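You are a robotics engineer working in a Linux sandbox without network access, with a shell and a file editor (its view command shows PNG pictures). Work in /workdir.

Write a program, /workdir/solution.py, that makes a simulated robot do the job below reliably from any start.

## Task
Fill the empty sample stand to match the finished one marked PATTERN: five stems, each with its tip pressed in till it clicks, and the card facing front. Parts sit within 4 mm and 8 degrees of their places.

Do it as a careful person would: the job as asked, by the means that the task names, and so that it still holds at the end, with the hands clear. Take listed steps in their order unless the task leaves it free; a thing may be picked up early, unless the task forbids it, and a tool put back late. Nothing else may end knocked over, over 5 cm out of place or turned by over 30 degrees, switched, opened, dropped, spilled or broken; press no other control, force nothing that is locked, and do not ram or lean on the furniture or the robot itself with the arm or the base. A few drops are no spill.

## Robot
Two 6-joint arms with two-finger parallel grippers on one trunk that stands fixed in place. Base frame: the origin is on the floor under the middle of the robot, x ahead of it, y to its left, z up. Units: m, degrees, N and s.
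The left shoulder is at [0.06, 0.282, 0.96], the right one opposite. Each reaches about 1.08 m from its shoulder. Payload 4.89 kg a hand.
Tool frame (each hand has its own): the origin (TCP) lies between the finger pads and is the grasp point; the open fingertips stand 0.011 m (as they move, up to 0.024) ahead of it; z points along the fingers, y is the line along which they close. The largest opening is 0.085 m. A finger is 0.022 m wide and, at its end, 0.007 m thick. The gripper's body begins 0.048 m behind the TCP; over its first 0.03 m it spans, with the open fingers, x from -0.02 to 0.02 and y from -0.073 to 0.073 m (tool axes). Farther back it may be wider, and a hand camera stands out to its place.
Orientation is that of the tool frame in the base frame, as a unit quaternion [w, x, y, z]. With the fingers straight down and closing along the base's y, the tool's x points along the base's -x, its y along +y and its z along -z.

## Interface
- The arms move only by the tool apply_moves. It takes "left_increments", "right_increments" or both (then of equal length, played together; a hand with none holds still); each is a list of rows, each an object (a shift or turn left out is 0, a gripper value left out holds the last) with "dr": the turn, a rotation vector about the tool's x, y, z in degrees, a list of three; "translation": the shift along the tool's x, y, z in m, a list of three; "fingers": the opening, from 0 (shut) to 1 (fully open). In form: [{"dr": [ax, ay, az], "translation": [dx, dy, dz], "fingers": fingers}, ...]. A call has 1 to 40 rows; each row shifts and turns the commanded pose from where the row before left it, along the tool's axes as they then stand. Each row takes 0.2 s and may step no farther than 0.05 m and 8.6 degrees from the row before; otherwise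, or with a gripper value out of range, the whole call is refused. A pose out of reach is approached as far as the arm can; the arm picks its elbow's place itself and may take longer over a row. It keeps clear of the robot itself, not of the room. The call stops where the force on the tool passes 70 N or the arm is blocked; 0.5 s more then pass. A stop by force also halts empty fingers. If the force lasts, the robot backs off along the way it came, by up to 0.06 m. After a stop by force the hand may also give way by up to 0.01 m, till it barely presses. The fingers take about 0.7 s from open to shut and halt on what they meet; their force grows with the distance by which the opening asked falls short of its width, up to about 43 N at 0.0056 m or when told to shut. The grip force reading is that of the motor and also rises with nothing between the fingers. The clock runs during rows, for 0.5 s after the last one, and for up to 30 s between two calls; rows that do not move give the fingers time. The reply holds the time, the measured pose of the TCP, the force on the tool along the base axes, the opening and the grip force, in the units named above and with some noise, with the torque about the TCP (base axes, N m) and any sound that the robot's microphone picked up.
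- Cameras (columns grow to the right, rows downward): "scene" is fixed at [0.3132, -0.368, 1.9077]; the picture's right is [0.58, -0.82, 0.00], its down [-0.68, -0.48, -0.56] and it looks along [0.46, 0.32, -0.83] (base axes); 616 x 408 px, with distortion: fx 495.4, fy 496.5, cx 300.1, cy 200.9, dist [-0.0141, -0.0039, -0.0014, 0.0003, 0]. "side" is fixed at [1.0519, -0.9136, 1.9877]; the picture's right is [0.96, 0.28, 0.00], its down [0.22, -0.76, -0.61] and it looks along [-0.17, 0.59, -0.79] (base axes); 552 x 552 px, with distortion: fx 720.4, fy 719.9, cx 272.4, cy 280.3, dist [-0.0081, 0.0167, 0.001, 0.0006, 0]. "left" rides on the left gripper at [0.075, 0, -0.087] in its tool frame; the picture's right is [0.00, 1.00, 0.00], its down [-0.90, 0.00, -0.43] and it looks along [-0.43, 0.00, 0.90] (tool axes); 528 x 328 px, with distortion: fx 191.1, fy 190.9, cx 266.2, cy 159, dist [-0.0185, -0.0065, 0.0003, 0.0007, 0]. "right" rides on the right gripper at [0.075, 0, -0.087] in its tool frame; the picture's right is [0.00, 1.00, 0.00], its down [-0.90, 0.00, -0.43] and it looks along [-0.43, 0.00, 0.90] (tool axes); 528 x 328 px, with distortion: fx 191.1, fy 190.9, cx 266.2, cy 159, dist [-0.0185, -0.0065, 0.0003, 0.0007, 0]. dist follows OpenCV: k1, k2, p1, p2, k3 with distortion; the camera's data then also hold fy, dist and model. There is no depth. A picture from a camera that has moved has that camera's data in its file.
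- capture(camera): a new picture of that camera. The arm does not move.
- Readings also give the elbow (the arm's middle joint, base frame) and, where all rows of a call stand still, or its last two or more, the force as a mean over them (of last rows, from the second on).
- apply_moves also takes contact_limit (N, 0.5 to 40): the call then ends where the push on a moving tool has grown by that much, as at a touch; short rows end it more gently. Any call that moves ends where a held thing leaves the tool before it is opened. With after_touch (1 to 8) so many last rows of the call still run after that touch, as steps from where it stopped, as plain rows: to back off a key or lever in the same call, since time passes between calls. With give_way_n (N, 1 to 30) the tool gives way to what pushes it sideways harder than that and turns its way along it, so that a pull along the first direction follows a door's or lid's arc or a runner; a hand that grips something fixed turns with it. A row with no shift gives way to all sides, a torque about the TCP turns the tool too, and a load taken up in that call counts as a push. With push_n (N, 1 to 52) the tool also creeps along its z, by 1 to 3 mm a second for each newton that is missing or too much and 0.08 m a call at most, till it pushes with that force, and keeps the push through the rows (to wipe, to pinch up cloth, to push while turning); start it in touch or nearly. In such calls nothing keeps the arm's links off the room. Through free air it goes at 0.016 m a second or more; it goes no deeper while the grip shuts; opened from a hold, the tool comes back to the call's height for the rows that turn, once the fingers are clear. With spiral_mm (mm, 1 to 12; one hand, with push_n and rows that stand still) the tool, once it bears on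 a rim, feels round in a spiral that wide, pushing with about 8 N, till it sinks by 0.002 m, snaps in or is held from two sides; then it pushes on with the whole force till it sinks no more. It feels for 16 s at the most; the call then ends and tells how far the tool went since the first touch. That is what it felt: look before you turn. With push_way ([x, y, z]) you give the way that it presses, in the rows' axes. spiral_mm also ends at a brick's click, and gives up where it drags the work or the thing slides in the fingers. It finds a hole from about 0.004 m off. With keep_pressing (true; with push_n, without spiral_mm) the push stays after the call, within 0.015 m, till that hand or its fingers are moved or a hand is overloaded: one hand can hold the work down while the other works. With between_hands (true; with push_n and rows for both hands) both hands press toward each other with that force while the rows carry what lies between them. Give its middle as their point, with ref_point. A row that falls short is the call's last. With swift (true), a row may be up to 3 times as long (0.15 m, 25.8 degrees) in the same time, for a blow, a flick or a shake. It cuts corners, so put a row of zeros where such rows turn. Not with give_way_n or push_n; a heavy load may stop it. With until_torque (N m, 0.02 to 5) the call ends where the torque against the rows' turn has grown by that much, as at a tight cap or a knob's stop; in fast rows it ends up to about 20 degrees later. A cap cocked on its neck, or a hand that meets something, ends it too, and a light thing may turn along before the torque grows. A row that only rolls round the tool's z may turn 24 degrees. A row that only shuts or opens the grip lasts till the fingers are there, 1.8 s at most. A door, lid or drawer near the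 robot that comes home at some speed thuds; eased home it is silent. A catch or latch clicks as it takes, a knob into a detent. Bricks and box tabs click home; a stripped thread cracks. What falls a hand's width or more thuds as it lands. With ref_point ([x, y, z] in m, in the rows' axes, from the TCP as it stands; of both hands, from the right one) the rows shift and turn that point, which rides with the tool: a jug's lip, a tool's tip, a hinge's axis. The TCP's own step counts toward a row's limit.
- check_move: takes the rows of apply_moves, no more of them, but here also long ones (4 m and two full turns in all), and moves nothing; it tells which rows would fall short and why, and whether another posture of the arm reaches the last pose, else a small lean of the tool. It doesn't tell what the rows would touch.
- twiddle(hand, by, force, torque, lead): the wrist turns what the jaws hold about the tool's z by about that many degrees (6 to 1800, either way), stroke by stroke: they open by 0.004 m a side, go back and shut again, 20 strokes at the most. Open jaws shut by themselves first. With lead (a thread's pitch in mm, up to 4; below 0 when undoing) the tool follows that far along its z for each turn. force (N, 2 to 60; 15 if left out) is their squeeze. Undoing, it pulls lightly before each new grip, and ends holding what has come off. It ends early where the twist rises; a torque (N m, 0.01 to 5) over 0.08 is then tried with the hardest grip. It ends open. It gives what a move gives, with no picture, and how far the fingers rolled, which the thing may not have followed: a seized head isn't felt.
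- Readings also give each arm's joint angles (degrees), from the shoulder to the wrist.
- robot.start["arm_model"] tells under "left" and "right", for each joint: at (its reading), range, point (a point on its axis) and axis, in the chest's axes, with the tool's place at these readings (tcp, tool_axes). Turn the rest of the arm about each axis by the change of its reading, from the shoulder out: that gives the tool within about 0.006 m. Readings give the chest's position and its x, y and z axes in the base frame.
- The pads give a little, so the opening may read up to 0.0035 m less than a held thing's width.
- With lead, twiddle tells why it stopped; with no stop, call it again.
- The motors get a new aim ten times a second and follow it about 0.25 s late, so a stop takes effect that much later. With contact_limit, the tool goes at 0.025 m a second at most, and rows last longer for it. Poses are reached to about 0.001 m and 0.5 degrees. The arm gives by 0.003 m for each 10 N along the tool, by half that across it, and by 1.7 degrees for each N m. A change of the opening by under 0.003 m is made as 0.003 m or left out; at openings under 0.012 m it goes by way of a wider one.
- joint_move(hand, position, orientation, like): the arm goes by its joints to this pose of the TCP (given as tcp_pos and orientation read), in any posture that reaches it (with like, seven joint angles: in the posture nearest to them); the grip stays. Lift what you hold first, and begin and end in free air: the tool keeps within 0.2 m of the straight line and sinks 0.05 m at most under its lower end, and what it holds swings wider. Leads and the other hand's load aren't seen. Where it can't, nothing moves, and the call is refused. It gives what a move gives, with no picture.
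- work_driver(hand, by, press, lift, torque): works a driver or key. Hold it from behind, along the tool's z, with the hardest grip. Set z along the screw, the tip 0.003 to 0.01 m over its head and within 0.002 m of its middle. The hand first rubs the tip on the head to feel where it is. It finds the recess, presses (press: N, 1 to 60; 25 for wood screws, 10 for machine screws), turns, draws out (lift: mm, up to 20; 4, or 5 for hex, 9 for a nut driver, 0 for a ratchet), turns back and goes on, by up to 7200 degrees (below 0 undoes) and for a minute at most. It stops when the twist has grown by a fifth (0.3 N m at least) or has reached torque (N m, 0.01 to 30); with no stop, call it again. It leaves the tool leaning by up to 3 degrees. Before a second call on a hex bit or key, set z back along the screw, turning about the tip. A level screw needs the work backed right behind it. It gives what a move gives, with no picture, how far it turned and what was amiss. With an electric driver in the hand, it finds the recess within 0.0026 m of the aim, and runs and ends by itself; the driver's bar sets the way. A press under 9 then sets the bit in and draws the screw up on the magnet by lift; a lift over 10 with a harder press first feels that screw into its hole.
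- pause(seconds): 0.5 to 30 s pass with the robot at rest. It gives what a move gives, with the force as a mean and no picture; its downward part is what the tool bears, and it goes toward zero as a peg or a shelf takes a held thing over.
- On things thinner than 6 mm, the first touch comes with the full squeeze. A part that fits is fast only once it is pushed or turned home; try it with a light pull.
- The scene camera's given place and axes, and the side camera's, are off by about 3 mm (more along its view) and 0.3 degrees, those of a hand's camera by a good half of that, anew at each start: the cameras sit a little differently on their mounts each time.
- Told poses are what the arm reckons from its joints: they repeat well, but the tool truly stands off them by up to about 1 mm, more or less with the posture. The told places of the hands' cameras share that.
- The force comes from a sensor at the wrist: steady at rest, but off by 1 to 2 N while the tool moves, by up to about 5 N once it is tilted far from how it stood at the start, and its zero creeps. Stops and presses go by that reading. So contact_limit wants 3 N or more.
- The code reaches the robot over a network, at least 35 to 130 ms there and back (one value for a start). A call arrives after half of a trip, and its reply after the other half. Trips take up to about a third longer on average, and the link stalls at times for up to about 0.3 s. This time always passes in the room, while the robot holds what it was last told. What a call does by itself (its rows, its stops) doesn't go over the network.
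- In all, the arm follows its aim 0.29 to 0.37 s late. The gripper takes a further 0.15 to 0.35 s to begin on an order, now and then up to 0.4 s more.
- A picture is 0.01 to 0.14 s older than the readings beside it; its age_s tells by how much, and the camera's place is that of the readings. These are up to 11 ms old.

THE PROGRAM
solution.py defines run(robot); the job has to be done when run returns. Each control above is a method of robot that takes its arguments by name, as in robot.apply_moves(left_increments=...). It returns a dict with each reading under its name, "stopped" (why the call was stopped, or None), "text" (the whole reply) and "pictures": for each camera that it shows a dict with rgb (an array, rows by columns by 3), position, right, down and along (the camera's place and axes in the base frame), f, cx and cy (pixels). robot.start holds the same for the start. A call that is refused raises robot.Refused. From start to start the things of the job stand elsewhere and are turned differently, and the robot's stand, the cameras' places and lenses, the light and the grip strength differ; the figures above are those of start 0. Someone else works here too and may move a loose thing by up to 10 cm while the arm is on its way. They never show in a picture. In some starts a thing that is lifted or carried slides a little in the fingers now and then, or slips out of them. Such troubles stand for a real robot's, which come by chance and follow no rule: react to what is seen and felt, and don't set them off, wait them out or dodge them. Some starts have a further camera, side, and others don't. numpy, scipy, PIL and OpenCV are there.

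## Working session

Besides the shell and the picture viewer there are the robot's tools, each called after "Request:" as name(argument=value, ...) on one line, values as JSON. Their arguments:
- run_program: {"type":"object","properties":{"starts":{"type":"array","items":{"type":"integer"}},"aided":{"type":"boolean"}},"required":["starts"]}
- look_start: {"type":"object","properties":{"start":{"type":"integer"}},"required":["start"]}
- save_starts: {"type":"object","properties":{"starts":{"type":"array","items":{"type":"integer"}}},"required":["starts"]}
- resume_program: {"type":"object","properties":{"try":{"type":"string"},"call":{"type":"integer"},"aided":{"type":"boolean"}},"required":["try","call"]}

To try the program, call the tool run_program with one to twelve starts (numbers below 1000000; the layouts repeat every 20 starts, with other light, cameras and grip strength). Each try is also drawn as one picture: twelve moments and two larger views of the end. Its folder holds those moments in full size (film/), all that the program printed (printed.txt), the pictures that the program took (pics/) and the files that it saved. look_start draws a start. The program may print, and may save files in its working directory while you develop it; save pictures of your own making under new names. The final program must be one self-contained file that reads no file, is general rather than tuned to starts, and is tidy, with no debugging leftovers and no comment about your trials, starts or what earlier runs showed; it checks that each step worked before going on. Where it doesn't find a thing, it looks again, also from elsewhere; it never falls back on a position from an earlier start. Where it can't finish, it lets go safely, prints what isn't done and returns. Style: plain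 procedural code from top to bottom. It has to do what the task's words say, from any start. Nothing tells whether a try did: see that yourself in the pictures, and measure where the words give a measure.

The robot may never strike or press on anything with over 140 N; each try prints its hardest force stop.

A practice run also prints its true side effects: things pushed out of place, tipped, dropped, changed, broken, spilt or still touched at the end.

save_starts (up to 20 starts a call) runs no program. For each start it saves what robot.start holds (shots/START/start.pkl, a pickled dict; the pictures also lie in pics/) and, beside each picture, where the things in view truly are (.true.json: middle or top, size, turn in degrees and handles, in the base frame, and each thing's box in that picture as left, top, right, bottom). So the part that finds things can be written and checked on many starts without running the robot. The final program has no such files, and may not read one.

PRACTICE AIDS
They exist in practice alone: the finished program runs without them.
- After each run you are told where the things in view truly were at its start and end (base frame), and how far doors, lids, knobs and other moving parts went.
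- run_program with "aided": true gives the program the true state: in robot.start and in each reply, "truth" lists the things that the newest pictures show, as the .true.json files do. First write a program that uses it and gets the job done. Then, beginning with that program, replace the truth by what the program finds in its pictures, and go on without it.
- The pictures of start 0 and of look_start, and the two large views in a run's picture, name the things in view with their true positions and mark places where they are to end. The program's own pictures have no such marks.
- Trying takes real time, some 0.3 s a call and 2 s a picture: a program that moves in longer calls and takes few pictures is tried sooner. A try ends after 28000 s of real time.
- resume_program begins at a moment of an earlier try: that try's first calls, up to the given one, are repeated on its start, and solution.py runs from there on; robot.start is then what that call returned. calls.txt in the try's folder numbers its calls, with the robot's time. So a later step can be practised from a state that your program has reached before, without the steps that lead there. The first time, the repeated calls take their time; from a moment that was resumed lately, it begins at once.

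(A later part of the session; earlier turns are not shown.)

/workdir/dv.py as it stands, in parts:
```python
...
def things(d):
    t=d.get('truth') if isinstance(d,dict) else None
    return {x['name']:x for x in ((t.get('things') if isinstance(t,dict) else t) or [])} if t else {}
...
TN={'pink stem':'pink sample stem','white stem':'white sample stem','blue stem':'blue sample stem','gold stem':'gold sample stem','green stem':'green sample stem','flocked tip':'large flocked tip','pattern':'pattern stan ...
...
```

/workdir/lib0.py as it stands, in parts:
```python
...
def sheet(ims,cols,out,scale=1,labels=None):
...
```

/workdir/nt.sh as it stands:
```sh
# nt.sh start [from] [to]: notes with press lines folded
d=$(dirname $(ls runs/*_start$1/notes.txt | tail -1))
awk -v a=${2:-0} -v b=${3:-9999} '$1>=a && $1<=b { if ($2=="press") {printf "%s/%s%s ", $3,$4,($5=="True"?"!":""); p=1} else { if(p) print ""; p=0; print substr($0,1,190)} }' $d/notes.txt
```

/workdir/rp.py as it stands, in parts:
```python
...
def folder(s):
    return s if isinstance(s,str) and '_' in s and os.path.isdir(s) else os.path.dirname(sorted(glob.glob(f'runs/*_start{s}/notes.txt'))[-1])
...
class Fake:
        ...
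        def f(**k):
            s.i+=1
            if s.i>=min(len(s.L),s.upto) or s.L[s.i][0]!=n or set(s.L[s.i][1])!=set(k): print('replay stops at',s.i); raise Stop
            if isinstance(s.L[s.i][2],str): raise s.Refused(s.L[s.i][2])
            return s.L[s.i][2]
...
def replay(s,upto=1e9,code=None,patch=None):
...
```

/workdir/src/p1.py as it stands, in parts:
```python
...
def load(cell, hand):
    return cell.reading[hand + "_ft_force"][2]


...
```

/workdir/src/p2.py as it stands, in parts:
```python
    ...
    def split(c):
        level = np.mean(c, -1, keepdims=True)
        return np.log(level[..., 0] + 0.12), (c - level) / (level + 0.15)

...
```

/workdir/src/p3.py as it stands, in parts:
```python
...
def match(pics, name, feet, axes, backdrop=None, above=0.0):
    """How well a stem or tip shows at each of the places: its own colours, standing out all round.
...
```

Request:
run_program(starts=[140,141,142,144,145,146,147,148], aided=true)

```text
start 140: the program ran to its end; ended at 1502 s after 627 calls; force stops 0; side effects: stem board tipped; tray wand was pushed out of place; picture: runs/028_start140/film.png
truly, at the start (base frame, m): empty sample stand middle [0.857, -0.108, 0.765], turned -82.0 degrees; header card middle [0.906, -0.38, 0.808], turned -90.0 degrees; pink sample stem middle [0.748, 0.11, 0.784], turned -94.0 degrees; white sample stem middle [0.758, 0.248, 0.784], turned -94.0 degrees; blue sample stem middle [0.744, 0.064, 0.784], turned -94.0 degrees; gold sample stem middle [0.755, 0.202, 0.784], turned -94.0 degrees; green sample stem middle [0.751, 0.156, 0.784], turned -94.0 degrees; mascara brush middle [0.938, -0.151, 0.754], turned 152.0 degrees; silicone tip middle [0.759, -0.403, 0.756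], turned -20.0 degrees; large flocked tip middle [0.828, -0.464, 0.775], turned 116.0 degrees; steel ball tip middle [0.831, -0.38, 0.771], turned -90.0 degrees; lip brush middle [0.769, -0.099, 0.754], turned -172.0 degrees; tip board middle [0.866, -0.38, 0.765], turned -90.0 degrees; stem board middle [0.751, 0.156, 0.756], turned -94.0 degrees; finished wand middle [1.047, -0.331, 0.763], turned 88.0 degrees; finished wand middle [1.047, -0.364, 0.763], turned 92.0 degrees
truly, at the end (base frame, m): empty sample stand middle [0.859, -0.105, 0.765], turned -86.0 degrees; header card middle [0.906, -0.381, 0.808], turned -90.0 degrees; pink sample stem middle [0.842, 0.064, 0.759], turned -49.0 degrees; white sample stem middle [0.735, 0.289, 0.759], turned 89.0 degrees; blue sample stem middle [0.845, -0.107, 0.785], turned -133.0 degrees; gold sample stem middle [0.848, -0.148, 0.785], turned 111.0 degrees; green sample stem middle [0.851, -0.19, 0.785], turned -133.0 degrees; mascara brush middle [0.938, -0.151, 0.754], turned 152.0 degrees; silicone tip middle [0.759, -0.403, 0.756], turned -20.0 degrees; large flocked tip middle [0.867, -0.189, 0.774], turned -12.0 degrees; steel ball tip middle [0.794, -0.267, 0.754], turned -178.0 degrees; lip brush middle [0.851, -0.19, 0.824], turned 117.0 degrees; flocked tip middle [0.806, -0.25, 0.759], turned 83.0 degrees; applicator wand middle [0.771, -0.245, 0.759], turned 82.0 degrees; tip board middle [0.866, -0.381, 0.765], turned -90.0 degrees; finished wand middle [1.047, -0.331, 0.763], turned 88.0 degrees
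truly, parts that move: right press trigger slides from 0 (shut) to 3 (open) mm: -0 at the start, -0 to -0 on the way, -0 at the end; staking pin slides from 0 (shut) to 6 (open) mm: -0 at the start, -0 to -0 on the way, -0 at the end
Setback: the pink stem slipped out of the fingers
Setback: the pink stem is no longer where it was
Setback: the white stem slipped out of the fingers
Setback: the white stem slipped out of the fingers
Setback: the flocked tip slipped out of the fingers
Setback: the flocked tip is no longer where it was
Setback: the lip brush slipped out of the fingers
Setback: the white stem is no longer where it was
Setback: the white stem is no longer where it was
Setback: the white stem is no longer where it was
Setback: the white stem is no longer where it was
Setback: the steel ball tip slipped out of the fingers

start 141: the program ran to its end; ended at 1998 s after 775 calls; force stops 2, the hardest at 70 N; side effects: bench is still touched; picture: runs/028_start141/film.png
truly, at the start (base frame, m): empty sample stand middle [0.9, -0.026, 0.765], turned -91.0 degrees; header card middle [0.907, -0.28, 0.808], turned -91.0 degrees; pink sample stem middle [0.76, 0.177, 0.784], turned -83.0 degrees; white sample stem middle [0.742, 0.315, 0.784], turned -83.0 degrees; blue sample stem middle [0.765, 0.131, 0.784], turned -83.0 degrees; gold sample stem middle [0.748, 0.269, 0.784], turned -83.0 degrees; green sample stem middle [0.754, 0.223, 0.784], turned -83.0 degrees; mascara brush middle [0.945, -0.347, 0.754], turned -42.0 degrees; tip board middle [0.867, -0.28, 0.765], turned -91.0 degrees; stem board middle [0.754, 0.223, 0.756], turned -83.0 degrees
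truly, at the end (base frame, m): empty sample stand middle [0.902, -0.024, 0.765], turned -91.0 degrees; header card middle [0.907, -0.28, 0.808], turned -91.0 degrees; pink sample stem middle [0.89, 0.06, 0.785], turned -138.0 degrees; white sample stem middle [0.889, 0.019, 0.785], turned -24.0 degrees; blue sample stem middle [0.888, -0.023, 0.785], turned -98.0 degrees; gold sample stem middle [0.887, -0.066, 0.785], turned -96.0 degrees; green sample stem middle [0.892, 0.097, 0.777], turned -102.0 degrees; mascara brush middle [0.945, -0.347, 0.754], turned -42.0 degrees; silicone tip middle [0.888, -0.233, 0.77], turned -130.0 degrees; large flocked tip middle [0.888, -0.023, 0.822], turned -47.0 degrees; steel ball tip middle [0.832, -0.279, 0.771], turned -91.0 degrees; tip board middle [0.867, -0.28, 0.765], turned -91.0 degrees; reject tray middle [1.05, -0.5, 0.767], turned -2.0 degrees; finished wand middle [1.047, -0.297, 0.763], turned 96.0 degrees; parts tray middle [1.05, -0.3, 0.767], turned -92.0 degrees; bent wand middle [1.086, -0.497, 0.762], turned -105.0 degrees
truly, parts that move: right press trigger slides from 0 (shut) to 3 (open) mm: -0 at the start, -0 to -0 on the way, -0 at the end; staking pin slides from 0 (shut) to 6 (open) mm: -0 at the start, -0 to -0 on the way, -0 at the end; right press air lever turns from 90 (shut) to 0 (open) degrees: 0 at the start, 0 to 0 on the way, 0 at the end; kitchen scale tare button slides from 0 (shut) to 2 (open) mm: -0 at the start, -0 to -0 on the way, -0 at the end
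Setback: the pink stem slipped out of the fingers
Setback: the left hand's move was cut short: injected
Setback: the gold stem slipped out of the fingers
Setback: the green stem slipped out of the fingers
Setback: the silicone tip slipped out of the fingers
Setback: the mascara brush is no longer where it was
Setback: the right hand fell short of its goal
Setback: the right hand's move was cut short: stopped in row 3 (right hand): the held thing left the tool; the commanded pose is now the measured one
Setback: the right hand's move was cut short: stopped in row 14 (right hand): the force on the tool passed its limit at 70 N (the readings are from after the stop); the commanded pose is now the measured one
Setback: the right hand's move was cut short: stopped in row 14 (right hand): the force on the tool passed its limit at 70 N (the readings are from after the stop); the commanded pose is now the measured one
Setback: the mascara brush is no longer where it was
Setback: the right hand fell short of its goal

start 142: the program ran to its end; ended at 1262 s after 596 calls; force stops 0; side effects: none; picture: runs/028_start142/film.png
truly, at the start (base frame, m): empty sample stand middle [0.699, -0.033, 0.765], turned -85.0 degrees; header card middle [0.706, -0.28, 0.808], turned -90.0 degrees; pink sample stem middle [0.553, 0.172, 0.784], turned -88.0 degrees; white sample stem middle [0.548, 0.311, 0.784], turned -88.0 degrees; blue sample stem middle [0.554, 0.126, 0.784], turned -88.0 degrees; gold sample stem middle [0.549, 0.264, 0.784], turned -88.0 degrees; green sample stem middle [0.551, 0.218, 0.784], turned -88.0 degrees; mascara brush middle [0.517, -0.076, 0.754], turned -149.0 degrees; silicone tip middle [0.631, -0.364, 0.773], turned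 -90.0 degrees; large flocked tip middle [0.631, -0.322, 0.774], turned -90.0 degrees; steel ball tip middle [0.631, -0.28, 0.771], turned -90.0 degrees; lip brush middle [0.686, -0.463, 0.754], turned -78.0 degrees; pattern stand middle [0.69, 0.247, 0.803], turned -90.0 degrees; stem board middle [0.551, 0.218, 0.756], turned -88.0 degrees; tip board middle [0.666, -0.28, 0.765], turned -90.0 degrees; right press trigger middle [0.798, 0.073, 0.785], slid to -0.0 (shut 0.0, open 0.003)
truly, at the end (base frame, m): empty sample stand middle [0.639, -0.025, 0.765], turned -101.0 degrees; header card middle [0.66, -0.029, 0.813], turned -101.0 degrees; pink sample stem middle [0.642, 0.06, 0.785], turned -82.0 degrees; white sample stem middle [0.574, 0.219, 0.789], turned -97.0 degrees; blue sample stem middle [0.625, -0.022, 0.785], turned 124.0 degrees; gold sample stem middle [0.617, -0.063, 0.785], turned -154.0 degrees; green sample stem middle [0.609, -0.104, 0.785], turned -56.0 degrees; mascara brush middle [0.642, 0.06, 0.824], turned -128.0 degrees; silicone tip middle [0.631, -0.364, 0.773], turned -90.0 degrees; large flocked tip middle [0.625, -0.022, 0.822], turned -57.0 degrees; steel ball tip middle [0.617, -0.063, 0.819], turned -57.0 degrees; lip brush middle [0.609, -0.104, 0.824], turned -126.0 degrees; tip tray middle [0.595, 0.619, 0.757], turned 0.0 degrees; mobile phone middle [0.6, 0.7, 0.754], turned -87.0 degrees; stem board middle [0.551, 0.218, 0.756], turned -88.0 degrees; tip board middle [0.666, -0.28, 0.765], turned -90.0 degrees
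truly, parts that move: right press trigger slides from 0 (shut) to 3 (open) mm: -0 at the start, -0 to -0 on the way, -0 at the end; staking pin slides from 0 (shut) to 6 (open) mm: -0 at the start, -0 to -0 on the way, -0 at the end; middle press air lever turns from 90 (shut) to 0 (open) degrees: 0 at the start, 0 to 0 on the way, 0 at the end
Setback: the pink stem slipped out of the fingers
Setback: the place for the pink stem is no longer where it was
Setback: the white stem slipped out of the fingers
Setback: the fingers missed the white stem
Setback: the blue stem slipped out of the fingers
Setback: the fingers missed the white stem
Setback: the right hand's move was cut short: injected
Not done: white stem, silicone tip

start 144: the program ran to its end; ended at 1801 s after 755 calls; force stops 0; side effects: none; picture: runs/028_start144/film.png
truly, at the start (base frame, m): empty sample stand middle [0.876, 0.028, 0.765], turned -93.0 degrees; header card middle [0.906, -0.23, 0.808], turned -90.0 degrees; pink sample stem middle [0.771, 0.25, 0.784], turned -91.0 degrees; white sample stem middle [0.774, 0.389, 0.784], turned -91.0 degrees; blue sample stem middle [0.77, 0.204, 0.784], turned -91.0 degrees; gold sample stem middle [0.773, 0.343, 0.784], turned -91.0 degrees; green sample stem middle [0.772, 0.297, 0.784], turned -91.0 degrees; mascara brush middle [0.931, -0.12, 0.754], turned -178.0 degrees; silicone tip middle [0.836, -0.441, 0.756], turned -50.0 degrees; large flocked tip middle [0.831, -0.272, 0.774], turned -90.0 degrees; steel ball tip middle [0.831, -0.23, 0.771], turned -90.0 degrees; lip brush middle [0.723, -0.122, 0.754], turned -159.0 degrees; stem board middle [0.772, 0.297, 0.756], turned -91.0 degrees; pattern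 stand middle [0.9, 0.31, 0.803], turned -93.0 degrees
truly, at the end (base frame, m): empty sample stand middle [0.876, 0.028, 0.765], turned -94.0 degrees; header card middle [0.898, 0.027, 0.813], turned -94.0 degrees; pink sample stem middle [0.868, 0.113, 0.785], turned -141.0 degrees; white sample stem middle [0.866, 0.071, 0.785], turned -111.0 degrees; blue sample stem middle [0.863, 0.029, 0.785], turned -111.0 degrees; gold sample stem middle [0.849, 0.264, 0.759], turned -92.0 degrees; green sample stem middle [0.856, -0.055, 0.785], turned -141.0 degrees; mascara brush middle [0.931, -0.12, 0.754], turned -178.0 degrees; silicone tip middle [0.838, 0.067, 0.756], turned 152.0 degrees; large flocked tip middle [0.863, 0.029, 0.822], turned -50.0 degrees; steel ball tip middle [0.831, -0.23, 0.771], turned -90.0 degrees; lip brush middle [0.912, -0.085, 0.754], turned 120.0 degrees; flocked tip middle [0.764, 0.679, 0.757], turned -67.0 degrees
truly, parts that move: staking pin slides from 0 (shut) to 6 (open) mm: -0 at the start, -0 to -0 on the way, -0 at the end; right press trigger slides from 0 (shut) to 3 (open) mm: -0 at the start, -0 to -0 on the way, -0 at the end
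Setback: the white stem slipped out of the fingers
Setback: the gold stem slipped out of the fingers
Setback: the green stem slipped out of the fingers
Setback: the left hand's move was cut short: stopped in row 3 (left hand): the held thing left the tool; the commanded pose is now the measured one
Setback: something is in the way of the silicone tip
Setback: something is in the way of the silicone tip
Setback: the lip brush is no longer where it was
Setback: the lip brush slipped out of the fingers
Setback: the silicone tip is no longer where it was
Setback: the silicone tip slipped out of the fingers
Setback: the lip brush is no longer where it was
Not done: gold stem, mascara brush, silicone tip, steel ball tip, lip brush

start 145: the program ran to its end; ended at 436 s after 186 calls; force stops 0; side effects: none; picture: runs/028_start145/film.png
truly, at the start (base frame, m): empty sample stand middle [0.866, -0.124, 0.765], turned -86.0 degrees; header card middle [0.906, -0.38, 0.808], turned -90.0 degrees; pink sample stem middle [0.764, 0.067, 0.784], turned -76.0 degrees; white sample stem middle [0.73, 0.202, 0.784], turned -76.0 degrees; blue sample stem middle [0.775, 0.022, 0.784], turned -76.0 degrees; gold sample stem middle [0.741, 0.157, 0.784], turned -76.0 degrees; green sample stem middle [0.752, 0.112, 0.784], turned -76.0 degrees; mascara brush middle [0.922, -0.559, 0.754], turned -98.0 degrees; silicone tip middle [0.714, -0.433, 0.756], turned 129.0 degrees; large flocked tip middle [0.831, -0.422, 0.774], turned -90.0 degrees; steel ball tip middle [0.831, -0.38, 0.771], turned -90.0 degrees; lip brush middle [0.722, -0.32, 0.754], turned 119.0 degrees; tip board middle [0.866, -0.38, 0.765], turned -90.0 degrees; stem board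 middle [0.752, 0.112, 0.756], turned -76.0 degrees; finished wand middle [1.047, -0.397, 0.763], turned 96.0 degrees; finished wand middle [1.047, -0.364, 0.763], turned 92.0 degrees
truly, at the end (base frame, m): empty sample stand middle [0.865, -0.123, 0.765], turned -85.0 degrees; header card middle [0.906, -0.38, 0.808], turned -90.0 degrees; pink sample stem middle [0.845, -0.041, 0.785], turned -116.0 degrees; white sample stem middle [0.848, -0.083, 0.785], turned -80.0 degrees; blue sample stem middle [0.831, -0.141, 0.772], turned -77.0 degrees; gold sample stem middle [0.87, -0.158, 0.782], turned -83.0 degrees; green sample stem middle [0.752, 0.112, 0.784], turned -76.0 degrees; mascara brush middle [0.922, -0.559, 0.754], turned -98.0 degrees; silicone tip middle [0.714, -0.433, 0.756], turned 129.0 degrees; large flocked tip middle [0.831, -0.422, 0.774], turned -90.0 degrees; steel ball tip middle [0.831, -0.38, 0.771], turned -90.0 degrees; lip brush middle [0.722, -0.32, 0.754], turned 119.0 degrees; staking pin middle [1.035, -0.094, 0.796], slid to -0.0 (shut 0.0, open 0.006); right press trigger middle [0.998, -0.027, 0.785], slid to -0.0 (shut 0.0, open 0.003); staking pin middle [1.035, 0.039, 0.796], slid to -0.0 (shut 0.0, open 0.006); finished wand middle [1.047, -0.331, 0.763], turned 88.0 degrees
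truly, parts that move: staking pin slides from 0 (shut) to 6 (open) mm: -0 at the start, -0 to -0 on the way, -0 at the end; right press trigger slides from 0 (shut) to 3 (open) mm: -0 at the start, -0 to -0 on the way, -0 at the end
Setback: the blue stem slipped out of the fingers
Setback: the gold stem slipped out of the fingers
Setback: the right hand fell short of its goal
Setback: the right hand fell short of its goal
Setback: the right hand fell short of its goal
Setback: the right hand fell short of its goal
Setback: the right hand fell short of its goal
Setback: the right hand fell short of its goal
Setback: the right hand fell short of its goal
Setback: the right hand fell short of its goal
Setback: the right hand fell short of its goal
Setback: the right hand fell short of its goal

start 146: the program ran to its end; ended at 1537 s after 742 calls; force stops 0; side effects: none; picture: runs/028_start146/film.png
truly, at the start (base frame, m): empty sample stand middle [0.862, 0.038, 0.765], turned -97.0 degrees; header card middle [0.906, -0.23, 0.808], turned -90.0 degrees; pink sample stem middle [0.781, 0.249, 0.784], turned -90.0 degrees; white sample stem middle [0.781, 0.387, 0.784], turned -90.0 degrees; blue sample stem middle [0.781, 0.202, 0.784], turned -90.0 degrees; gold sample stem middle [0.781, 0.341, 0.784], turned -90.0 degrees; green sample stem middle [0.781, 0.295, 0.784], turned -90.0 degrees; mascara brush middle [0.749, -0.29, 0.754], turned -149.0 degrees; silicone tip middle [0.831, -0.314, 0.773], turned -90.0 degrees; large flocked tip middle [0.831, -0.272, 0.774], turned -90.0 degrees; steel ball tip middle [0.831, -0.23, 0.771], turned -90.0 degrees; lip brush middle [0.749, -0.139, 0.754], turned 114.0 degrees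; stem board middle [0.781, 0.295, 0.756], turned -90.0 degrees; pattern stand middle [0.895, 0.337, 0.803], turned -99.0 degrees; tip board middle [0.866, -0.23, 0.765], turned -90.0 degrees; right press trigger middle [0.998, 0.123, 0.785], slid to -0.0 (shut 0.0, open 0.003)
truly, at the end (base frame, m): empty sample stand middle [0.871, 0.045, 0.765], turned -94.0 degrees; header card middle [0.906, -0.23, 0.808], turned -90.0 degrees; pink sample stem middle [0.864, 0.13, 0.785], turned -139.0 degrees; white sample stem middle [0.861, 0.089, 0.785], turned -109.0 degrees; blue sample stem middle [0.769, -0.03, 0.759], turned 136.0 degrees; gold sample stem middle [0.779, -0.093, 0.759], turned -29.0 degrees; green sample stem middle [0.86, -0.031, 0.789], turned -139.0 degrees; mascara brush middle [0.864, 0.13, 0.824], turned -122.0 degrees; silicone tip middle [0.831, -0.314, 0.773], turned -90.0 degrees; large flocked tip middle [0.831, -0.272, 0.774], turned -90.0 degrees; steel ball tip middle [0.831, -0.23, 0.771], turned -90.0 degrees; lip brush middle [0.708, -0.205, 0.754], turned 123.0 degrees; stem board middle [0.781, 0.294, 0.756], turned -90.0 degrees; pattern stand middle [0.895, 0.337, 0.803], turned -99.0 degrees; right press trigger middle [0.998, 0.123, 0.785], slid to -0.0 (shut 0.0, open 0.003); applicator wand middle [1.009, 0.486, 0.763], turned 179.0 degrees
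truly, parts that move: right press trigger slides from 0 (shut) to 3 (open) mm: -0 at the start, -0 to -0 on the way, -0 at the end; staking pin slides from 0 (shut) to 6 (open) mm: -0 at the start, -0 to -0 on the way, -0 at the end
Setback: the white stem slipped out of the fingers
Setback: the fingers missed the white stem
Setback: the left hand's move was cut short: injected
Setback: the right hand's move was cut short: injected
Setback: the gold stem slipped out of the fingers
Setback: the gold stem slipped out of the fingers
Setback: the lip brush is no longer where it was
Setback: the lip brush has not clicked
Setback: the white stem is no longer where it was
Setback: the white stem is no longer where it was
Setback: the white stem is no longer where it was
Setback: the white stem is no longer where it was

start 147: the program ran to its end; ended at 1299 s after 601 calls; force stops 0; side effects: none; picture: runs/028_start147/film.png
truly, at the start (base frame, m): empty sample stand middle [0.662, 0.104, 0.765], turned -90.0 degrees; header card middle [0.706, -0.18, 0.808], turned -90.0 degrees; pink sample stem middle [0.565, 0.296, 0.784], turned -90.0 degrees; white sample stem middle [0.565, 0.435, 0.784], turned -90.0 degrees; blue sample stem middle [0.565, 0.25, 0.784], turned -90.0 degrees; gold sample stem middle [0.565, 0.389, 0.784], turned -90.0 degrees; green sample stem middle [0.565, 0.342, 0.784], turned -90.0 degrees; mascara brush middle [0.607, -0.06, 0.754], turned 154.0 degrees; silicone tip middle [0.706, -0.372, 0.756], turned -125.0 degrees; large flocked tip middle [0.631, -0.222, 0.774], turned -90.0 degrees; steel ball tip middle [0.631, -0.18, 0.771], turned -90.0 degrees; lip brush middle [0.571, -0.291, 0.754], turned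 -88.0 degrees; stem board middle [0.565, 0.342, 0.756], turned -90.0 degrees; tip board middle [0.666, -0.18, 0.765], turned -90.0 degrees; pattern stand middle [0.688, 0.367, 0.803], turned -81.0 degrees; finished wand middle [0.847, -0.131, 0.763], turned 88.0 degrees
truly, at the end (base frame, m): empty sample stand middle [0.663, 0.104, 0.765], turned -89.0 degrees; header card middle [0.706, -0.181, 0.808], turned -90.0 degrees; pink sample stem middle [0.595, -0.004, 0.759], turned 79.0 degrees; white sample stem middle [0.648, 0.146, 0.785], turned -104.0 degrees; blue sample stem middle [0.649, 0.105, 0.785], turned -131.0 degrees; gold sample stem middle [0.65, 0.062, 0.785], turned -26.0 degrees; green sample stem middle [0.65, 0.02, 0.785], turned -104.0 degrees; mascara brush middle [0.607, -0.06, 0.754], turned 154.0 degrees; silicone tip middle [0.706, -0.372, 0.756], turned -125.0 degrees; large flocked tip middle [0.649, 0.105, 0.822], turned -44.0 degrees; steel ball tip middle [0.65, 0.062, 0.819], turned -44.0 degrees; lip brush middle [0.662, 0.038, 0.773], turned 113.0 degrees; right press trigger middle [0.798, 0.173, 0.785], slid to -0.0 (shut 0.0, open 0.003); stem board middle [0.565, 0.343, 0.756], turned -90.0 degrees; staking pin middle [0.835, 0.105, 0.796], slid to -0.0 (shut 0.0, open 0.006); staking pin middle [0.835, 0.239, 0.796], slid to -0.0 (shut 0.0, open 0.006)
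truly, parts that move: right press trigger slides from 0 (shut) to 3 (open) mm: -0 at the start, -0 to -0 on the way, -0 at the end; staking pin slides from 0 (shut) to 6 (open) mm: -0 at the start, -0 to -0 on the way, -0 at the end
Setback: the pink stem slipped out of the fingers
Setback: the left hand fell short of its goal
Setback: the left hand fell short of its goal
Setback: the fingers missed the pink stem
Setback: the white stem slipped out of the fingers
Setback: the left hand's move was cut short: stopped in row 3 (left hand): the held thing left the tool; the commanded pose is now the measured one
Setback: the white stem is no longer where it was
Setback: the left hand's move was cut short: injected
Setback: the steel ball tip slipped out of the fingers
Setback: the lip brush slipped out of the fingers
Setback: the left hand's move was cut short: injected
Setback: the pink stem slipped out of the fingers

start 148: the program ran to its end; ended at 494 s after 200 calls; force stops 0; side effects: stem blue is still touched; picture: runs/028_start148/film.png
truly, at the start (base frame, m): empty sample stand middle [0.855, 0.007, 0.765], turned -85.0 degrees; header card middle [0.854, -0.232, 0.808], turned -89.0 degrees; pink sample stem middle [0.717, 0.243, 0.784], turned -91.0 degrees; white sample stem middle [0.718, 0.381, 0.784], turned -91.0 degrees; blue sample stem middle [0.716, 0.197, 0.784], turned -91.0 degrees; gold sample stem middle [0.717, 0.335, 0.784], turned -91.0 degrees; green sample stem middle [0.717, 0.289, 0.784], turned -91.0 degrees; mascara brush middle [0.743, -0.296, 0.754], turned -157.0 degrees; silicone tip middle [0.781, -0.318, 0.773], turned -89.0 degrees; large flocked tip middle [0.78, -0.276, 0.774], turned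 -89.0 degrees; steel ball tip middle [0.779, -0.234, 0.771], turned -89.0 degrees; stem board middle [0.717, 0.289, 0.756], turned -91.0 degrees; tip board middle [0.814, -0.233, 0.765], turned -89.0 degrees; pattern stand middle [0.838, 0.284, 0.803], turned -99.0 degrees
truly, at the end (base frame, m): empty sample stand middle [0.869, -0.006, 0.765], turned -83.0 degrees; header card middle [0.854, -0.232, 0.808], turned -89.0 degrees; pink sample stem middle [0.728, 0.257, 0.773], turned -36.0 degrees; white sample stem middle [0.851, 0.034, 0.785], turned -128.0 degrees; blue sample stem middle [0.866, -0.019, 0.793], turned 59.0 degrees; gold sample stem middle [0.717, 0.336, 0.784], turned -91.0 degrees; green sample stem middle [0.717, 0.289, 0.784], turned -91.0 degrees; mascara brush middle [0.743, -0.296, 0.754], turned -157.0 degrees; silicone tip middle [0.781, -0.318, 0.773], turned -89.0 degrees; large flocked tip middle [0.78, -0.276, 0.774], turned -89.0 degrees; steel ball tip middle [0.779, -0.234, 0.771], turned -89.0 degrees; right press trigger middle [0.948, 0.123, 0.785], slid to -0.0 (shut 0.0, open 0.003); finished wand middle [0.997, -0.181, 0.763], turned 88.0 degrees; tip board middle [0.814, -0.233, 0.765], turned -89.0 degrees; staking pin middle [0.985, 0.189, 0.796], slid to -0.0 (shut 0.0, open 0.006); finished wand middle [0.997, -0.214, 0.763], turned 92.0 degrees
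truly, parts that move: right press trigger slides from 0 (shut) to 3 (open) mm: -0 at the start, -0 to -0 on the way, -0 at the end; staking pin slides from 0 (shut) to 6 (open) mm: -0 at the start, -0 to -0 on the way, -0 at the end
Setback: the pink stem slipped out of the fingers
Setback: the blue stem slipped out of the fingers
Setback: there is no room to lay the blue stem down
Setback: there is no room to lay the blue stem down
Setback: there is no room to lay the blue stem down
Setback: there is no room to lay the blue stem down
Setback: there is no room to lay the blue stem down
Setback: there is no room to lay the blue stem down
Setback: there is no room to lay the blue stem down
Setback: there is no room to lay the blue stem down
Setback: there is no room to lay the blue stem down
Setback: there is no room to lay the blue stem down
```

```bash
cd /workdir; cat > fs.py <<'E'
# fits of a run against the truth
from rp import *
import re
def truth_at(L,i):
    T={}
    for j in range(i+1): T.update(things(L[j][2]))
    return T
rows=[]
for d in sorted(glob.glob(f'runs/{sys.argv[1]}_start*')):
    L=pickle.load(open(d+'/log.pkl','rb'))
    for l in open(d+'/notes.txt'):
        m=re.match(r'(\d+) fits (\[\[.*\]\]) ([a-z ]+) \[(.*?)\] \[(.*?)\]',l)
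        if not m: continue
        i=int(m[1]); n=m[3]; mid=np.array(m[4].split(),float); ax=np.array(m[5].split(),float)
        F=[(a,float(b),float(c)) for a,b,c in re.findall(r'\[(\w+) ([\d.]+) ([\d.]+)\]',m[2])]; b=max(F,key=lambda f:f[1]+f[2]/2)
        T=truth_at(L,i); t=T.get(TN.get(n,n)); e=(mid-t['centre'])*1000 if t else np.ones(3)*999
        lean=np.degrees(np.arccos(min(ax[2],1)))
        rows.append((np.linalg.norm(e)<12,b[1],b[2],'%s:%d %s sharp %.2f score %.2f err %s lean %d/%s'%(d[-3:],i,n[:5],b[1],b[2],np.round(e).astype(int) if np.linalg.norm(e)<12 else mid,lean,t and t['tilt']),np.linalg.norm(e),abs(lean-t['tilt']) if t else 0))
ok=[r for r in rows if r[0]]; bad=[r for r in rows if not r[0]]
print(len(ok),'true;',len(bad),'false; true sharp pct',np.percentile([r[1] for r in ok],[0,10,50,90]),'false',np.percentile([r[1] for r in bad],[50,90,100]) if bad else '')
for r in ok:
    if r[1]<0.7 or r[2]<0.3 or r[4]>4 or r[5]>12: print('T',r[3])
for r in bad:
    if r[1]>0.55 and r[2]>0.2: print('F',r[3])
E
python3 fs.py 028; cat runs/028*/notes.txt | grep spiral | cut -c1-200 | sed 's/stopped in row//; s/the commanded.*one//' | head -30; cat runs/028*/notes.txt | grep " card \[" | awk '{print $3,$4}' | sort | awk 'NR%6==0' | tr '\n' ' '
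```

```text
69 true; 66 false; true sharp pct [0.314 0.412 0.882 1.1  ] false [0.38  0.601 0.947]
T 140:41 masca sharp 0.98 score 0.65 err [0 0 3] lean 78/94
T 140:80 pink  sharp 0.63 score 0.59 err [ 1  1 -1] lean 94/90
T 140:105 pink  sharp 0.54 score 0.65 err [ 1  0 -1] lean 96/90
T 140:109 pink  sharp 0.41 score 0.44 err [-7 -6 -1] lean 30/90
T 140:125 pink  sharp 0.56 score 0.61 err [1 1 3] lean 94/90
T 141:63 masca sharp 0.93 score 0.76 err [0 0 1] lean 81/94
T 141:104 pink  sharp 0.69 score 0.48 err [ 0 -3  1] lean 7/0
T 141:157 pink  sharp 0.69 score 0.56 err [ 0 -3  1] lean 7/0
T 141:254 gold  sharp 0.37 score 0.44 err [ 8 -2 -7] lean 15/0
T 141:335 green sharp 0.64 score 0.46 err [ 1  1 -3] lean 2/0
T 141:591 gold  sharp 0.50 score 0.32 err [0 4 6] lean 8/0
T 142:70 pink  sharp 0.52 score 0.51 err [0 0 4] lean 6/0
T 142:74 pink  sharp 0.62 score 0.42 err [ 1  0 -6] lean 5/0
T 144:673 lip b sharp 0.74 score 0.66 err [ 6  4 -3] lean 10/87
T 145:129 blue  sharp 0.73 score 0.80 err [-3 -3 -1] lean 130/127
T 146:294 gold  sharp 0.33 score 0.50 err [ 5 -3 -4] lean 19/0
T 146:298 gold  sharp 0.31 score 0.53 err [ 7 -2 -9] lean 18/0
T 146:302 gold  sharp 0.34 score 0.54 err [ 4 -1  4] lean 14/0
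T 146:671 lip b sharp 0.77 score 0.59 err [-1  2  1] lean 72/87
T 147:74 pink  sharp 0.57 score 0.54 err [1 2 7] lean 12/0
T 147:78 pink  sharp 0.55 score 0.51 err [0 3 4] lean 7/0
T 147:115 pink  sharp 0.54 score 0.53 err [0 3 8] lean 7/0
T 147:119 pink  sharp 0.46 score 0.62 err [ 0  2 11] lean 6/0
T 147:196 pink  sharp 0.66 score 0.44 err [1 2 2] lean 4/0
T 148:33 masca sharp 0.95 score 0.74 err [-1  0 -1] lean 73/94
T 148:80 pink  sharp 0.41 score 0.42 err [ 0  0 -1] lean 31/73
T 148:84 pink  sharp 0.34 score 0.36 err [ 0 -7 -9] lean 3/73
T 148:104 pink  sharp 0.35 score 0.45 err [-1 -1 -4] lean 7/73
T 148:189 blue  sharp 1.00 score 0.78 err [-1 -1  4] lean 102/96
F 140:158 pink  sharp 0.86 score 0.35 err [ 1.    -0.364  0.764] lean 93/90
F 140:331 flock sharp 0.65 score 0.71 err [0.758 0.243 0.763] lean 16/91
F 140:416 flock sharp 0.77 score 0.76 err [1.    0.323 0.769] lean 79/91
F 141:639 masca sharp 0.60 score 0.60 err [0.915 0.05  0.805] lean 133/94
F 144:249 gold  sharp 0.58 score 0.43 err [0.841 0.262 0.773] lean 36/90
F 144:374 gold  sharp 0.58 score 0.49 err [0.839 0.261 0.773] lean 28/90
F 144:378 gold  sharp 0.58 score 0.47 err [0.842 0.261 0.773] lean 39/90
F 144:573 lip b sharp 0.61 score 0.70 err [ 0.91  -0.083  0.773] lean 130/87
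F 146:425 lip b sharp 0.62 score 0.42 err [ 0.843 -0.002  0.794] lean 2/87
F 147:166 pink  sharp 0.60 score 0.38 err [ 0.831 -0.165  0.78 ] lean 44/0
F 148:133 pink  sharp 0.95 score 0.33 err [ 0.989 -0.215  0.762] lean 90/73
240 spiral None 0.849 [-1.2 0.000 -9.5]
266 spiral None 0.735 [-0.900 1.0 -9.5]
184 spiral None 0.833 [-0.200 -0.100 -10.3]
209 spiral None 0.365 [-0.300 -0.400 -10.3]
227 spiral None 0.209 [-0.400 0.200 -9.8]
335 spiral None 0.384 [-1.3 0.400 -9.6]
385 spiral None 1.2 [-0.300 0.000 -10.2]
64 spiral None 1.3 [-0.800 -0.200 -8.8]
137 spiral None 1.8 [-0.400 0.100 -10.0]
86 spiral None 0.509 [-0.200 -0.700 -9.3]
347 spiral None 0.242 [0.400 -0.500 -9.3]
156 spiral None 1.3 [-0.700 0.300 -9.3]
[0.007 0.309] [0.211 0.006] [0.221 0.004] [0.224 0.007] [0.227 0.007] [0.237 0.005] [0.250 0.006] [0.257 0.006] [0.261 0.004] [0.268 0.004] [0.285 0.004] [0.292 0.004] 
```

```bash
cd /workdir; cat > sk.py <<'E'
# sketches from replays: sk.py RUN start:call,call,... ...
from rp import *
ims=[];tags=[]
for a in sys.argv[2:]:
    s,c=a.split(':'); c=[int(x) for x in c.split(',')]
    G=replay(f'runs/{sys.argv[1]}_start{s}',upto=max(c)+1)
    for i,t,im in G['SKETCH']:
        if i in c: ims.append(cv2.resize(np.uint8(255*(im[::-1,::-1]/255)**0.8),(250,250),interpolation=cv2.INTER_AREA)); tags.append('%s:%d %s'%(s,i,t))
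sheet(ims,6,'v/a.png',1,tags)
E
time python3 sk.py 028 140:41,80,105,109 148:33,80,84,104 144:249 146:294; sh nt.sh 140 60 130 | cut -c1-170
```

```text
Setback: the pink stem slipped out of the fingers
Setback: the pink stem is no longer where it was
replay stops at 110
Setback: the pink stem slipped out of the fingers
replay stops at 105
Setback: the white stem slipped out of the fingers
Setback: the gold stem slipped out of the fingers
Setback: the green stem slipped out of the fingers
Setback: the left hand's move was cut short: stopped in row 3 (left hand): the held thing left the tool; the commanded pose is now the measured one
replay stops at 250
Setback: the white stem slipped out of the fingers
Setback: the fingers missed the white stem
Setback: the left hand's move was cut short: injected
Setback: the right hand's move was cut short: injected
Setback: the gold stem slipped out of the fingers
Setback: the gold stem slipped out of the fingers
replay stops at 295
69 spot pattern [0.916 0.187 1.1] 2.0 0.578
69 spot stand [0.858 -0.108 8.5] 0.732 0.705
69 spot tip board [0.867 -0.380 0.023] 1.0 0.790
69 spot stem board [0.751 0.157 -4.3] 1.2 0.842
69 card [0.288 0.004]
69 standing [[pin 0.037] [whi 0.633] [blu 0.588] [gol 0.591] [gre 0.653] [lip 0.021] [mas 0.031] [sil 0.025] [flo 0.523] [ste 0.528]]
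69 candidate pink stem 0.275 [0.821 0.042 0.750]
72 inspect [0.821 0.042 0.750] [[pin 0.396]]
74 fits [[pin 0.353 0.388] [pin 0.392 0.523]] pink stem [0.834 0.059 0.767] [0.244 0.423 0.872]
74 candidate pink stem 0.085 [0.692 0.069 0.750]
76 inspect [0.692 0.069 0.750] [[pin 0.059]]
76 candidate pink stem 0.083 [0.874 0.071 0.750]
78 inspect [0.874 0.071 0.750] [[pin 0.257]]
80 fits [[pin 0.634 0.589] [pin 0.418 0.541]] pink stem [0.843 0.065 0.758] [0.762 0.643 -0.074]
82 sight pink stem 0.628 0.430 [0.159 -0.415 0.000]
82 SETBACK the pink stem is no longer where it was
100 spot pattern [0.916 0.187 1.1] 2.0 0.622
100 spot stand [0.858 -0.108 8.4] 0.738 0.731
100 spot tip board [0.867 -0.380 -0.001] 1.1 0.761
100 spot stem board [0.751 0.157 -4.3] 1.2 0.834
100 card [0.292 0.004]
100 standing [[pin 0.033] [whi 0.622] [blu 0.574] [gol 0.589] [gre 0.635] [lip 0.034] [mas 0.024] [sil 0.029] [flo 0.531] [ste 0.505]]
100 candidate pink stem 0.409 [0.845 0.069 0.750]
103 inspect [0.845 0.069 0.750] [[pin 0.695]]
105 fits [[pin 0.537 0.646] [pin 0.362 0.324]] pink stem [0.843 0.064 0.758] [0.747 0.655 -0.111]
105 candidate pink stem 0.279 [0.820 0.041 0.750]
107 inspect [0.820 0.041 0.750] [[pin 0.401]]
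109 fits [[pin 0.320 0.373] [pin 0.411 0.440]] pink stem [0.835 0.058 0.758] [0.248 0.439 0.864]
118 candidate pink stem 0.085 [0.692 0.163 0.750]
121 inspect [0.692 0.163 0.750] [[pin 0.080]]
121 candidate pink stem 0.081 [0.880 0.073 0.750]
123 inspect [0.880 0.073 0.750] [[pin 0.174]]
125 fits [[pin 0.331 0.413] [pin 0.558 0.609]] pink stem [0.843 0.065 0.762] [0.741 0.667 -0.084]
real	2m21.596s
user	2m20.436s
sys	0m2.401s
```

View /workdir/v/a.png

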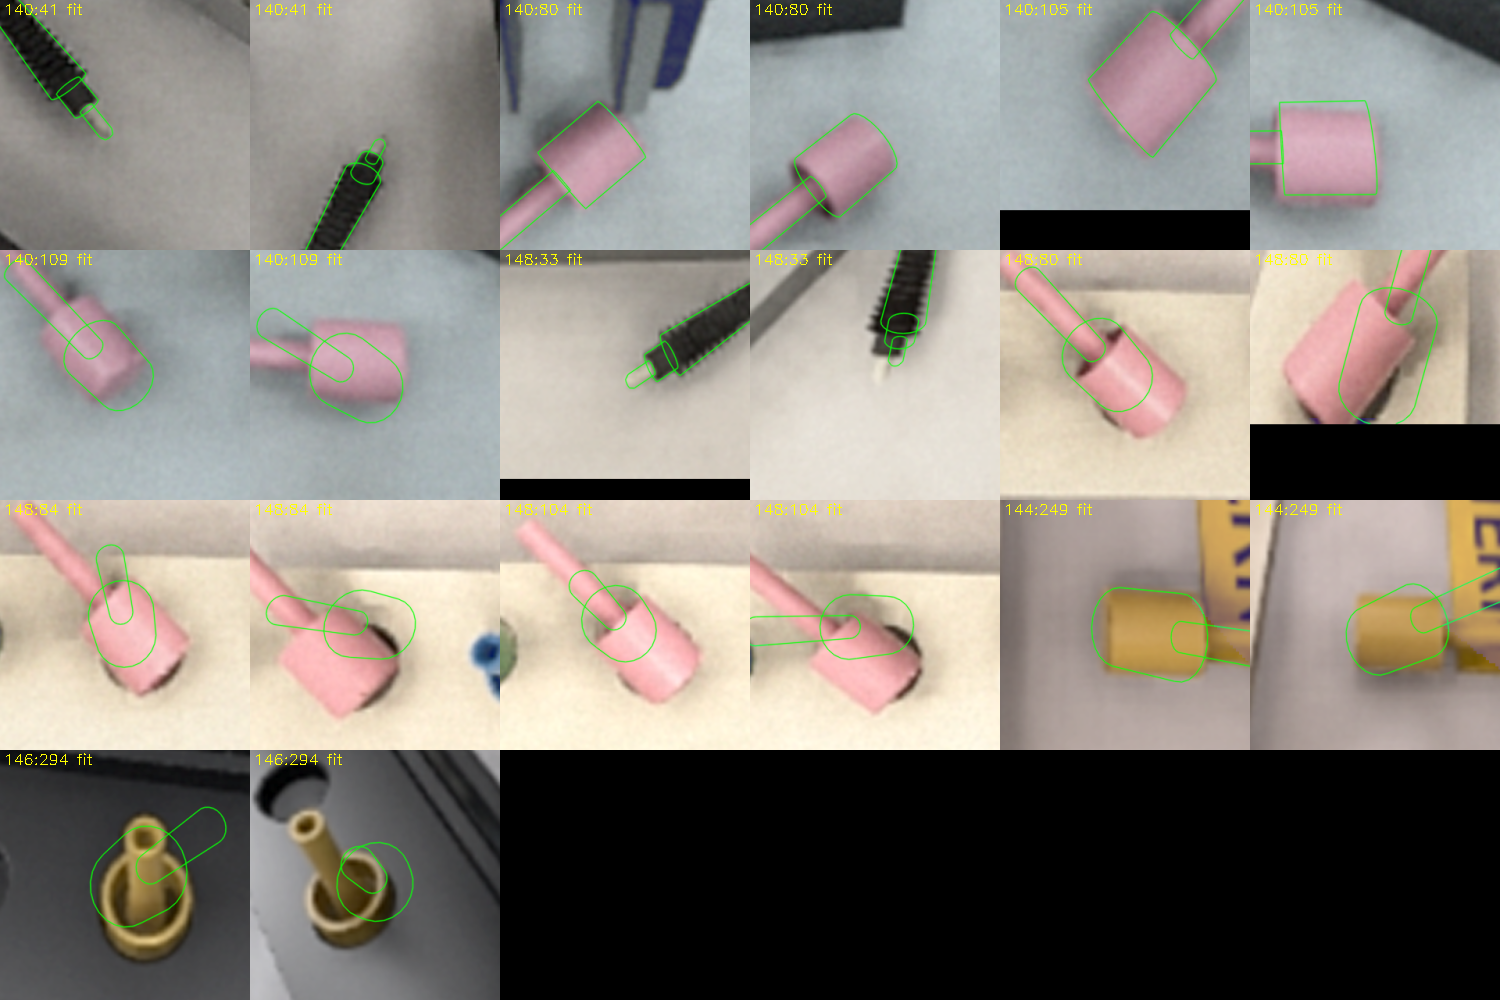

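```bash
cd /workdir; cat > cl.py <<'E'
# calls: cl.py start from to
from rp import *
from scipy.spatial.transform import Rotation as Ro
L=pickle.load(open(folder(sys.argv[1])+'/log.pkl','rb'))
for i in range(int(sys.argv[2]),int(sys.argv[3])+1):
    n,k,r=L[i]
    if n=='capture': print(i,'capture',k['camera']); continue
    if not isinstance(r,dict): print(i,n,r[:150]); continue
    h='left' if 'left_increments' in k else 'right'; w,x,y,z=r[h+'_orientation']; R=Ro.from_quat([x,y,z,w]).as_matrix()
    print(i,h[0],len(k.get(h+'_increments',[])),np.array(r[h+'_tcp_pos']),'z',np.round(R[:,2],2),'x',np.round(R[:,0],2),'o%.0f'%(r[h+'_opening']*1000),'f',np.round(r[h+'_ft_force']).astype(int),np.round(r[h+'_joint angles']).astype(int) if len(sys.argv)>4 else '',(r['stopped'] or '')[11:70])
E
grep -h SETBACK runs/028_start141/notes.txt | cut -c1-70; grep -h SETBACK runs/028_start145/notes.txt | head -4| cut -c1-70; grep -h SETBACK runs/028_start147/notes.txt | head -4| cut -c1-70; python3 cl.py 145 140 144 j;  python3 ev.py 028 140 148 | cut -c1-110
```

```text
80 SETBACK the pink stem slipped out of the fingers
123 SETBACK the left hand's move was cut short: injected
227 SETBACK the gold stem slipped out of the fingers
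308 SETBACK the green stem slipped out of the fingers
390 SETBACK the silicone tip slipped out of the fingers
464 SETBACK the mascara brush is no longer where it was
517 SETBACK the right hand fell short of its goal
518 SETBACK the right hand's move was cut short: stopped in row 3 (rig
565 SETBACK the right hand's move was cut short: stopped in row 14 (ri
612 SETBACK the right hand's move was cut short: stopped in row 14 (ri
723 SETBACK the mascara brush is no longer where it was
770 SETBACK the right hand fell short of its goal
102 SETBACK the blue stem slipped out of the fingers
143 SETBACK the gold stem slipped out of the fingers
175 SETBACK the right hand fell short of its goal
176 SETBACK the right hand fell short of its goal
51 SETBACK the pink stem slipped out of the fingers
91 SETBACK the left hand fell short of its goal
92 SETBACK the left hand fell short of its goal
173 SETBACK the fingers missed the pink stem
140 r 20 [ 0.859 -0.255  0.897] z [ 0.62  0.44 -0.64] x [-0.53 -0.36 -0.77] o20 f [1 0 2] [ -7  43   0  93 178  59 -30] 
141 capture left
142 capture right
143 l 5 [ 0.843 -0.158  0.859] z [ 0.46 -0.4  -0.79] x [-0.61  0.5  -0.61] o0 f [0 0 0] [ 26  63   0  52 151  81 -10] 
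144 r 20 [ 0.451 -0.501  1.   ] z [-0.    0.01 -1.  ] x [-1.  0.  0.] o20 f [0 0 0] [-31 -12   0 122 109  90 -31] 
140
   51 SETBACK the pink stem slipped out of the fingers
   51 fell pink stem [0.748 0.11  0.808]->[0.842 0.064 0.759] tilt 90
   82 SETBACK the pink stem is no longer where it was
   167 SETBACK the white stem slipped out of the fingers
   195 JUMP gold stem [0.755 0.203 0.784]->[0.745 0.176 0.771] tilt 90
   195 SETBACK the white stem slipped out of the fingers
   195 fell white stem [0.758 0.249 0.809]->[0.735 0.289 0.759] tilt 90
   278 SETBACK the flocked tip slipped out of the fingers
   278 fell flocked tip [ 0.831 -0.465  0.798]->[ 0.866 -0.189  0.774] tilt 91
   333 SETBACK the flocked tip is no longer where it was
   427 SETBACK the lip brush slipped out of the fingers
   427 fell lip brush [ 0.77  -0.099  0.779]->[ 0.78  -0.13   0.754] tilt 87
   488 SETBACK the white stem is no longer where it was
   509 SETBACK the white stem is no longer where it was
   530 SETBACK the white stem is no longer where it was
   551 SETBACK the white stem is no longer where it was
   578 JUMP gold stem [0.748 0.175 0.771]->[0.749 0.175 0.78 ] tilt 90
   578 JUMP stem board [0.755 0.156 0.756]->[0.754 0.155 0.766] tilt 2
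   579 JUMP gold stem [0.749 0.175 0.78 ]->[0.749 0.176 0.796] tilt 90
   579 JUMP stem board [0.754 0.155 0.766]->[0.755 0.155 0.781] tilt 2
   580 JUMP stem board [0.755 0.155 0.781]->[0.778 0.093 0.775] tilt 90
   623 END real 813.0 cpu 115.7 sim 1502.4
   623 SETBACK the steel ball tip slipped out of the fingers
   623 fell steel ball tip [ 0.831 -0.38   0.796]->[ 0.794 -0.267  0.754] tilt 80
148
   57 SETBACK the pink stem slipped out of the fingers
   57 fell pink stem [0.717 0.244 0.808]->[0.728 0.257 0.773] tilt 73
   167 SETBACK the blue stem slipped out of the fingers
   167 fell blue stem [0.716 0.198 0.809]->[ 0.848 -0.008  0.775] tilt 96
   196 JUMP blue stem [ 0.848 -0.008  0.775]->[ 0.866 -0.018  0.775] tilt 97
   196 JUMP stand [0.856 0.007 0.765]->[ 0.869 -0.005  0.765] tilt 0
   196 JUMP white stem [0.838 0.048 0.785]->[0.851 0.034 0.785] tilt 0
   198 END real 272.8 cpu 42.3 sim 493.6
   198 JUMP blue stem [ 0.866 -0.019  0.779]->[ 0.866 -0.019  0.793] tilt 97
   198 SETBACK there is no room to lay the blue stem down
   198 SETBACK there is no room to lay the blue stem down
   198 SETBACK there is no room to lay the blue stem down
   198 SETBACK there is no room to lay the blue stem down
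   198 SETBACK there is no room to lay the blue stem down
   198 SETBACK there is no room to lay the blue stem down
   198 SETBACK there is no room to lay the blue stem down
   198 SETBACK there is no room to lay the blue stem down
   198 SETBACK there is no room to lay the blue stem down
   198 SETBACK there is no room to lay the blue stem down
```

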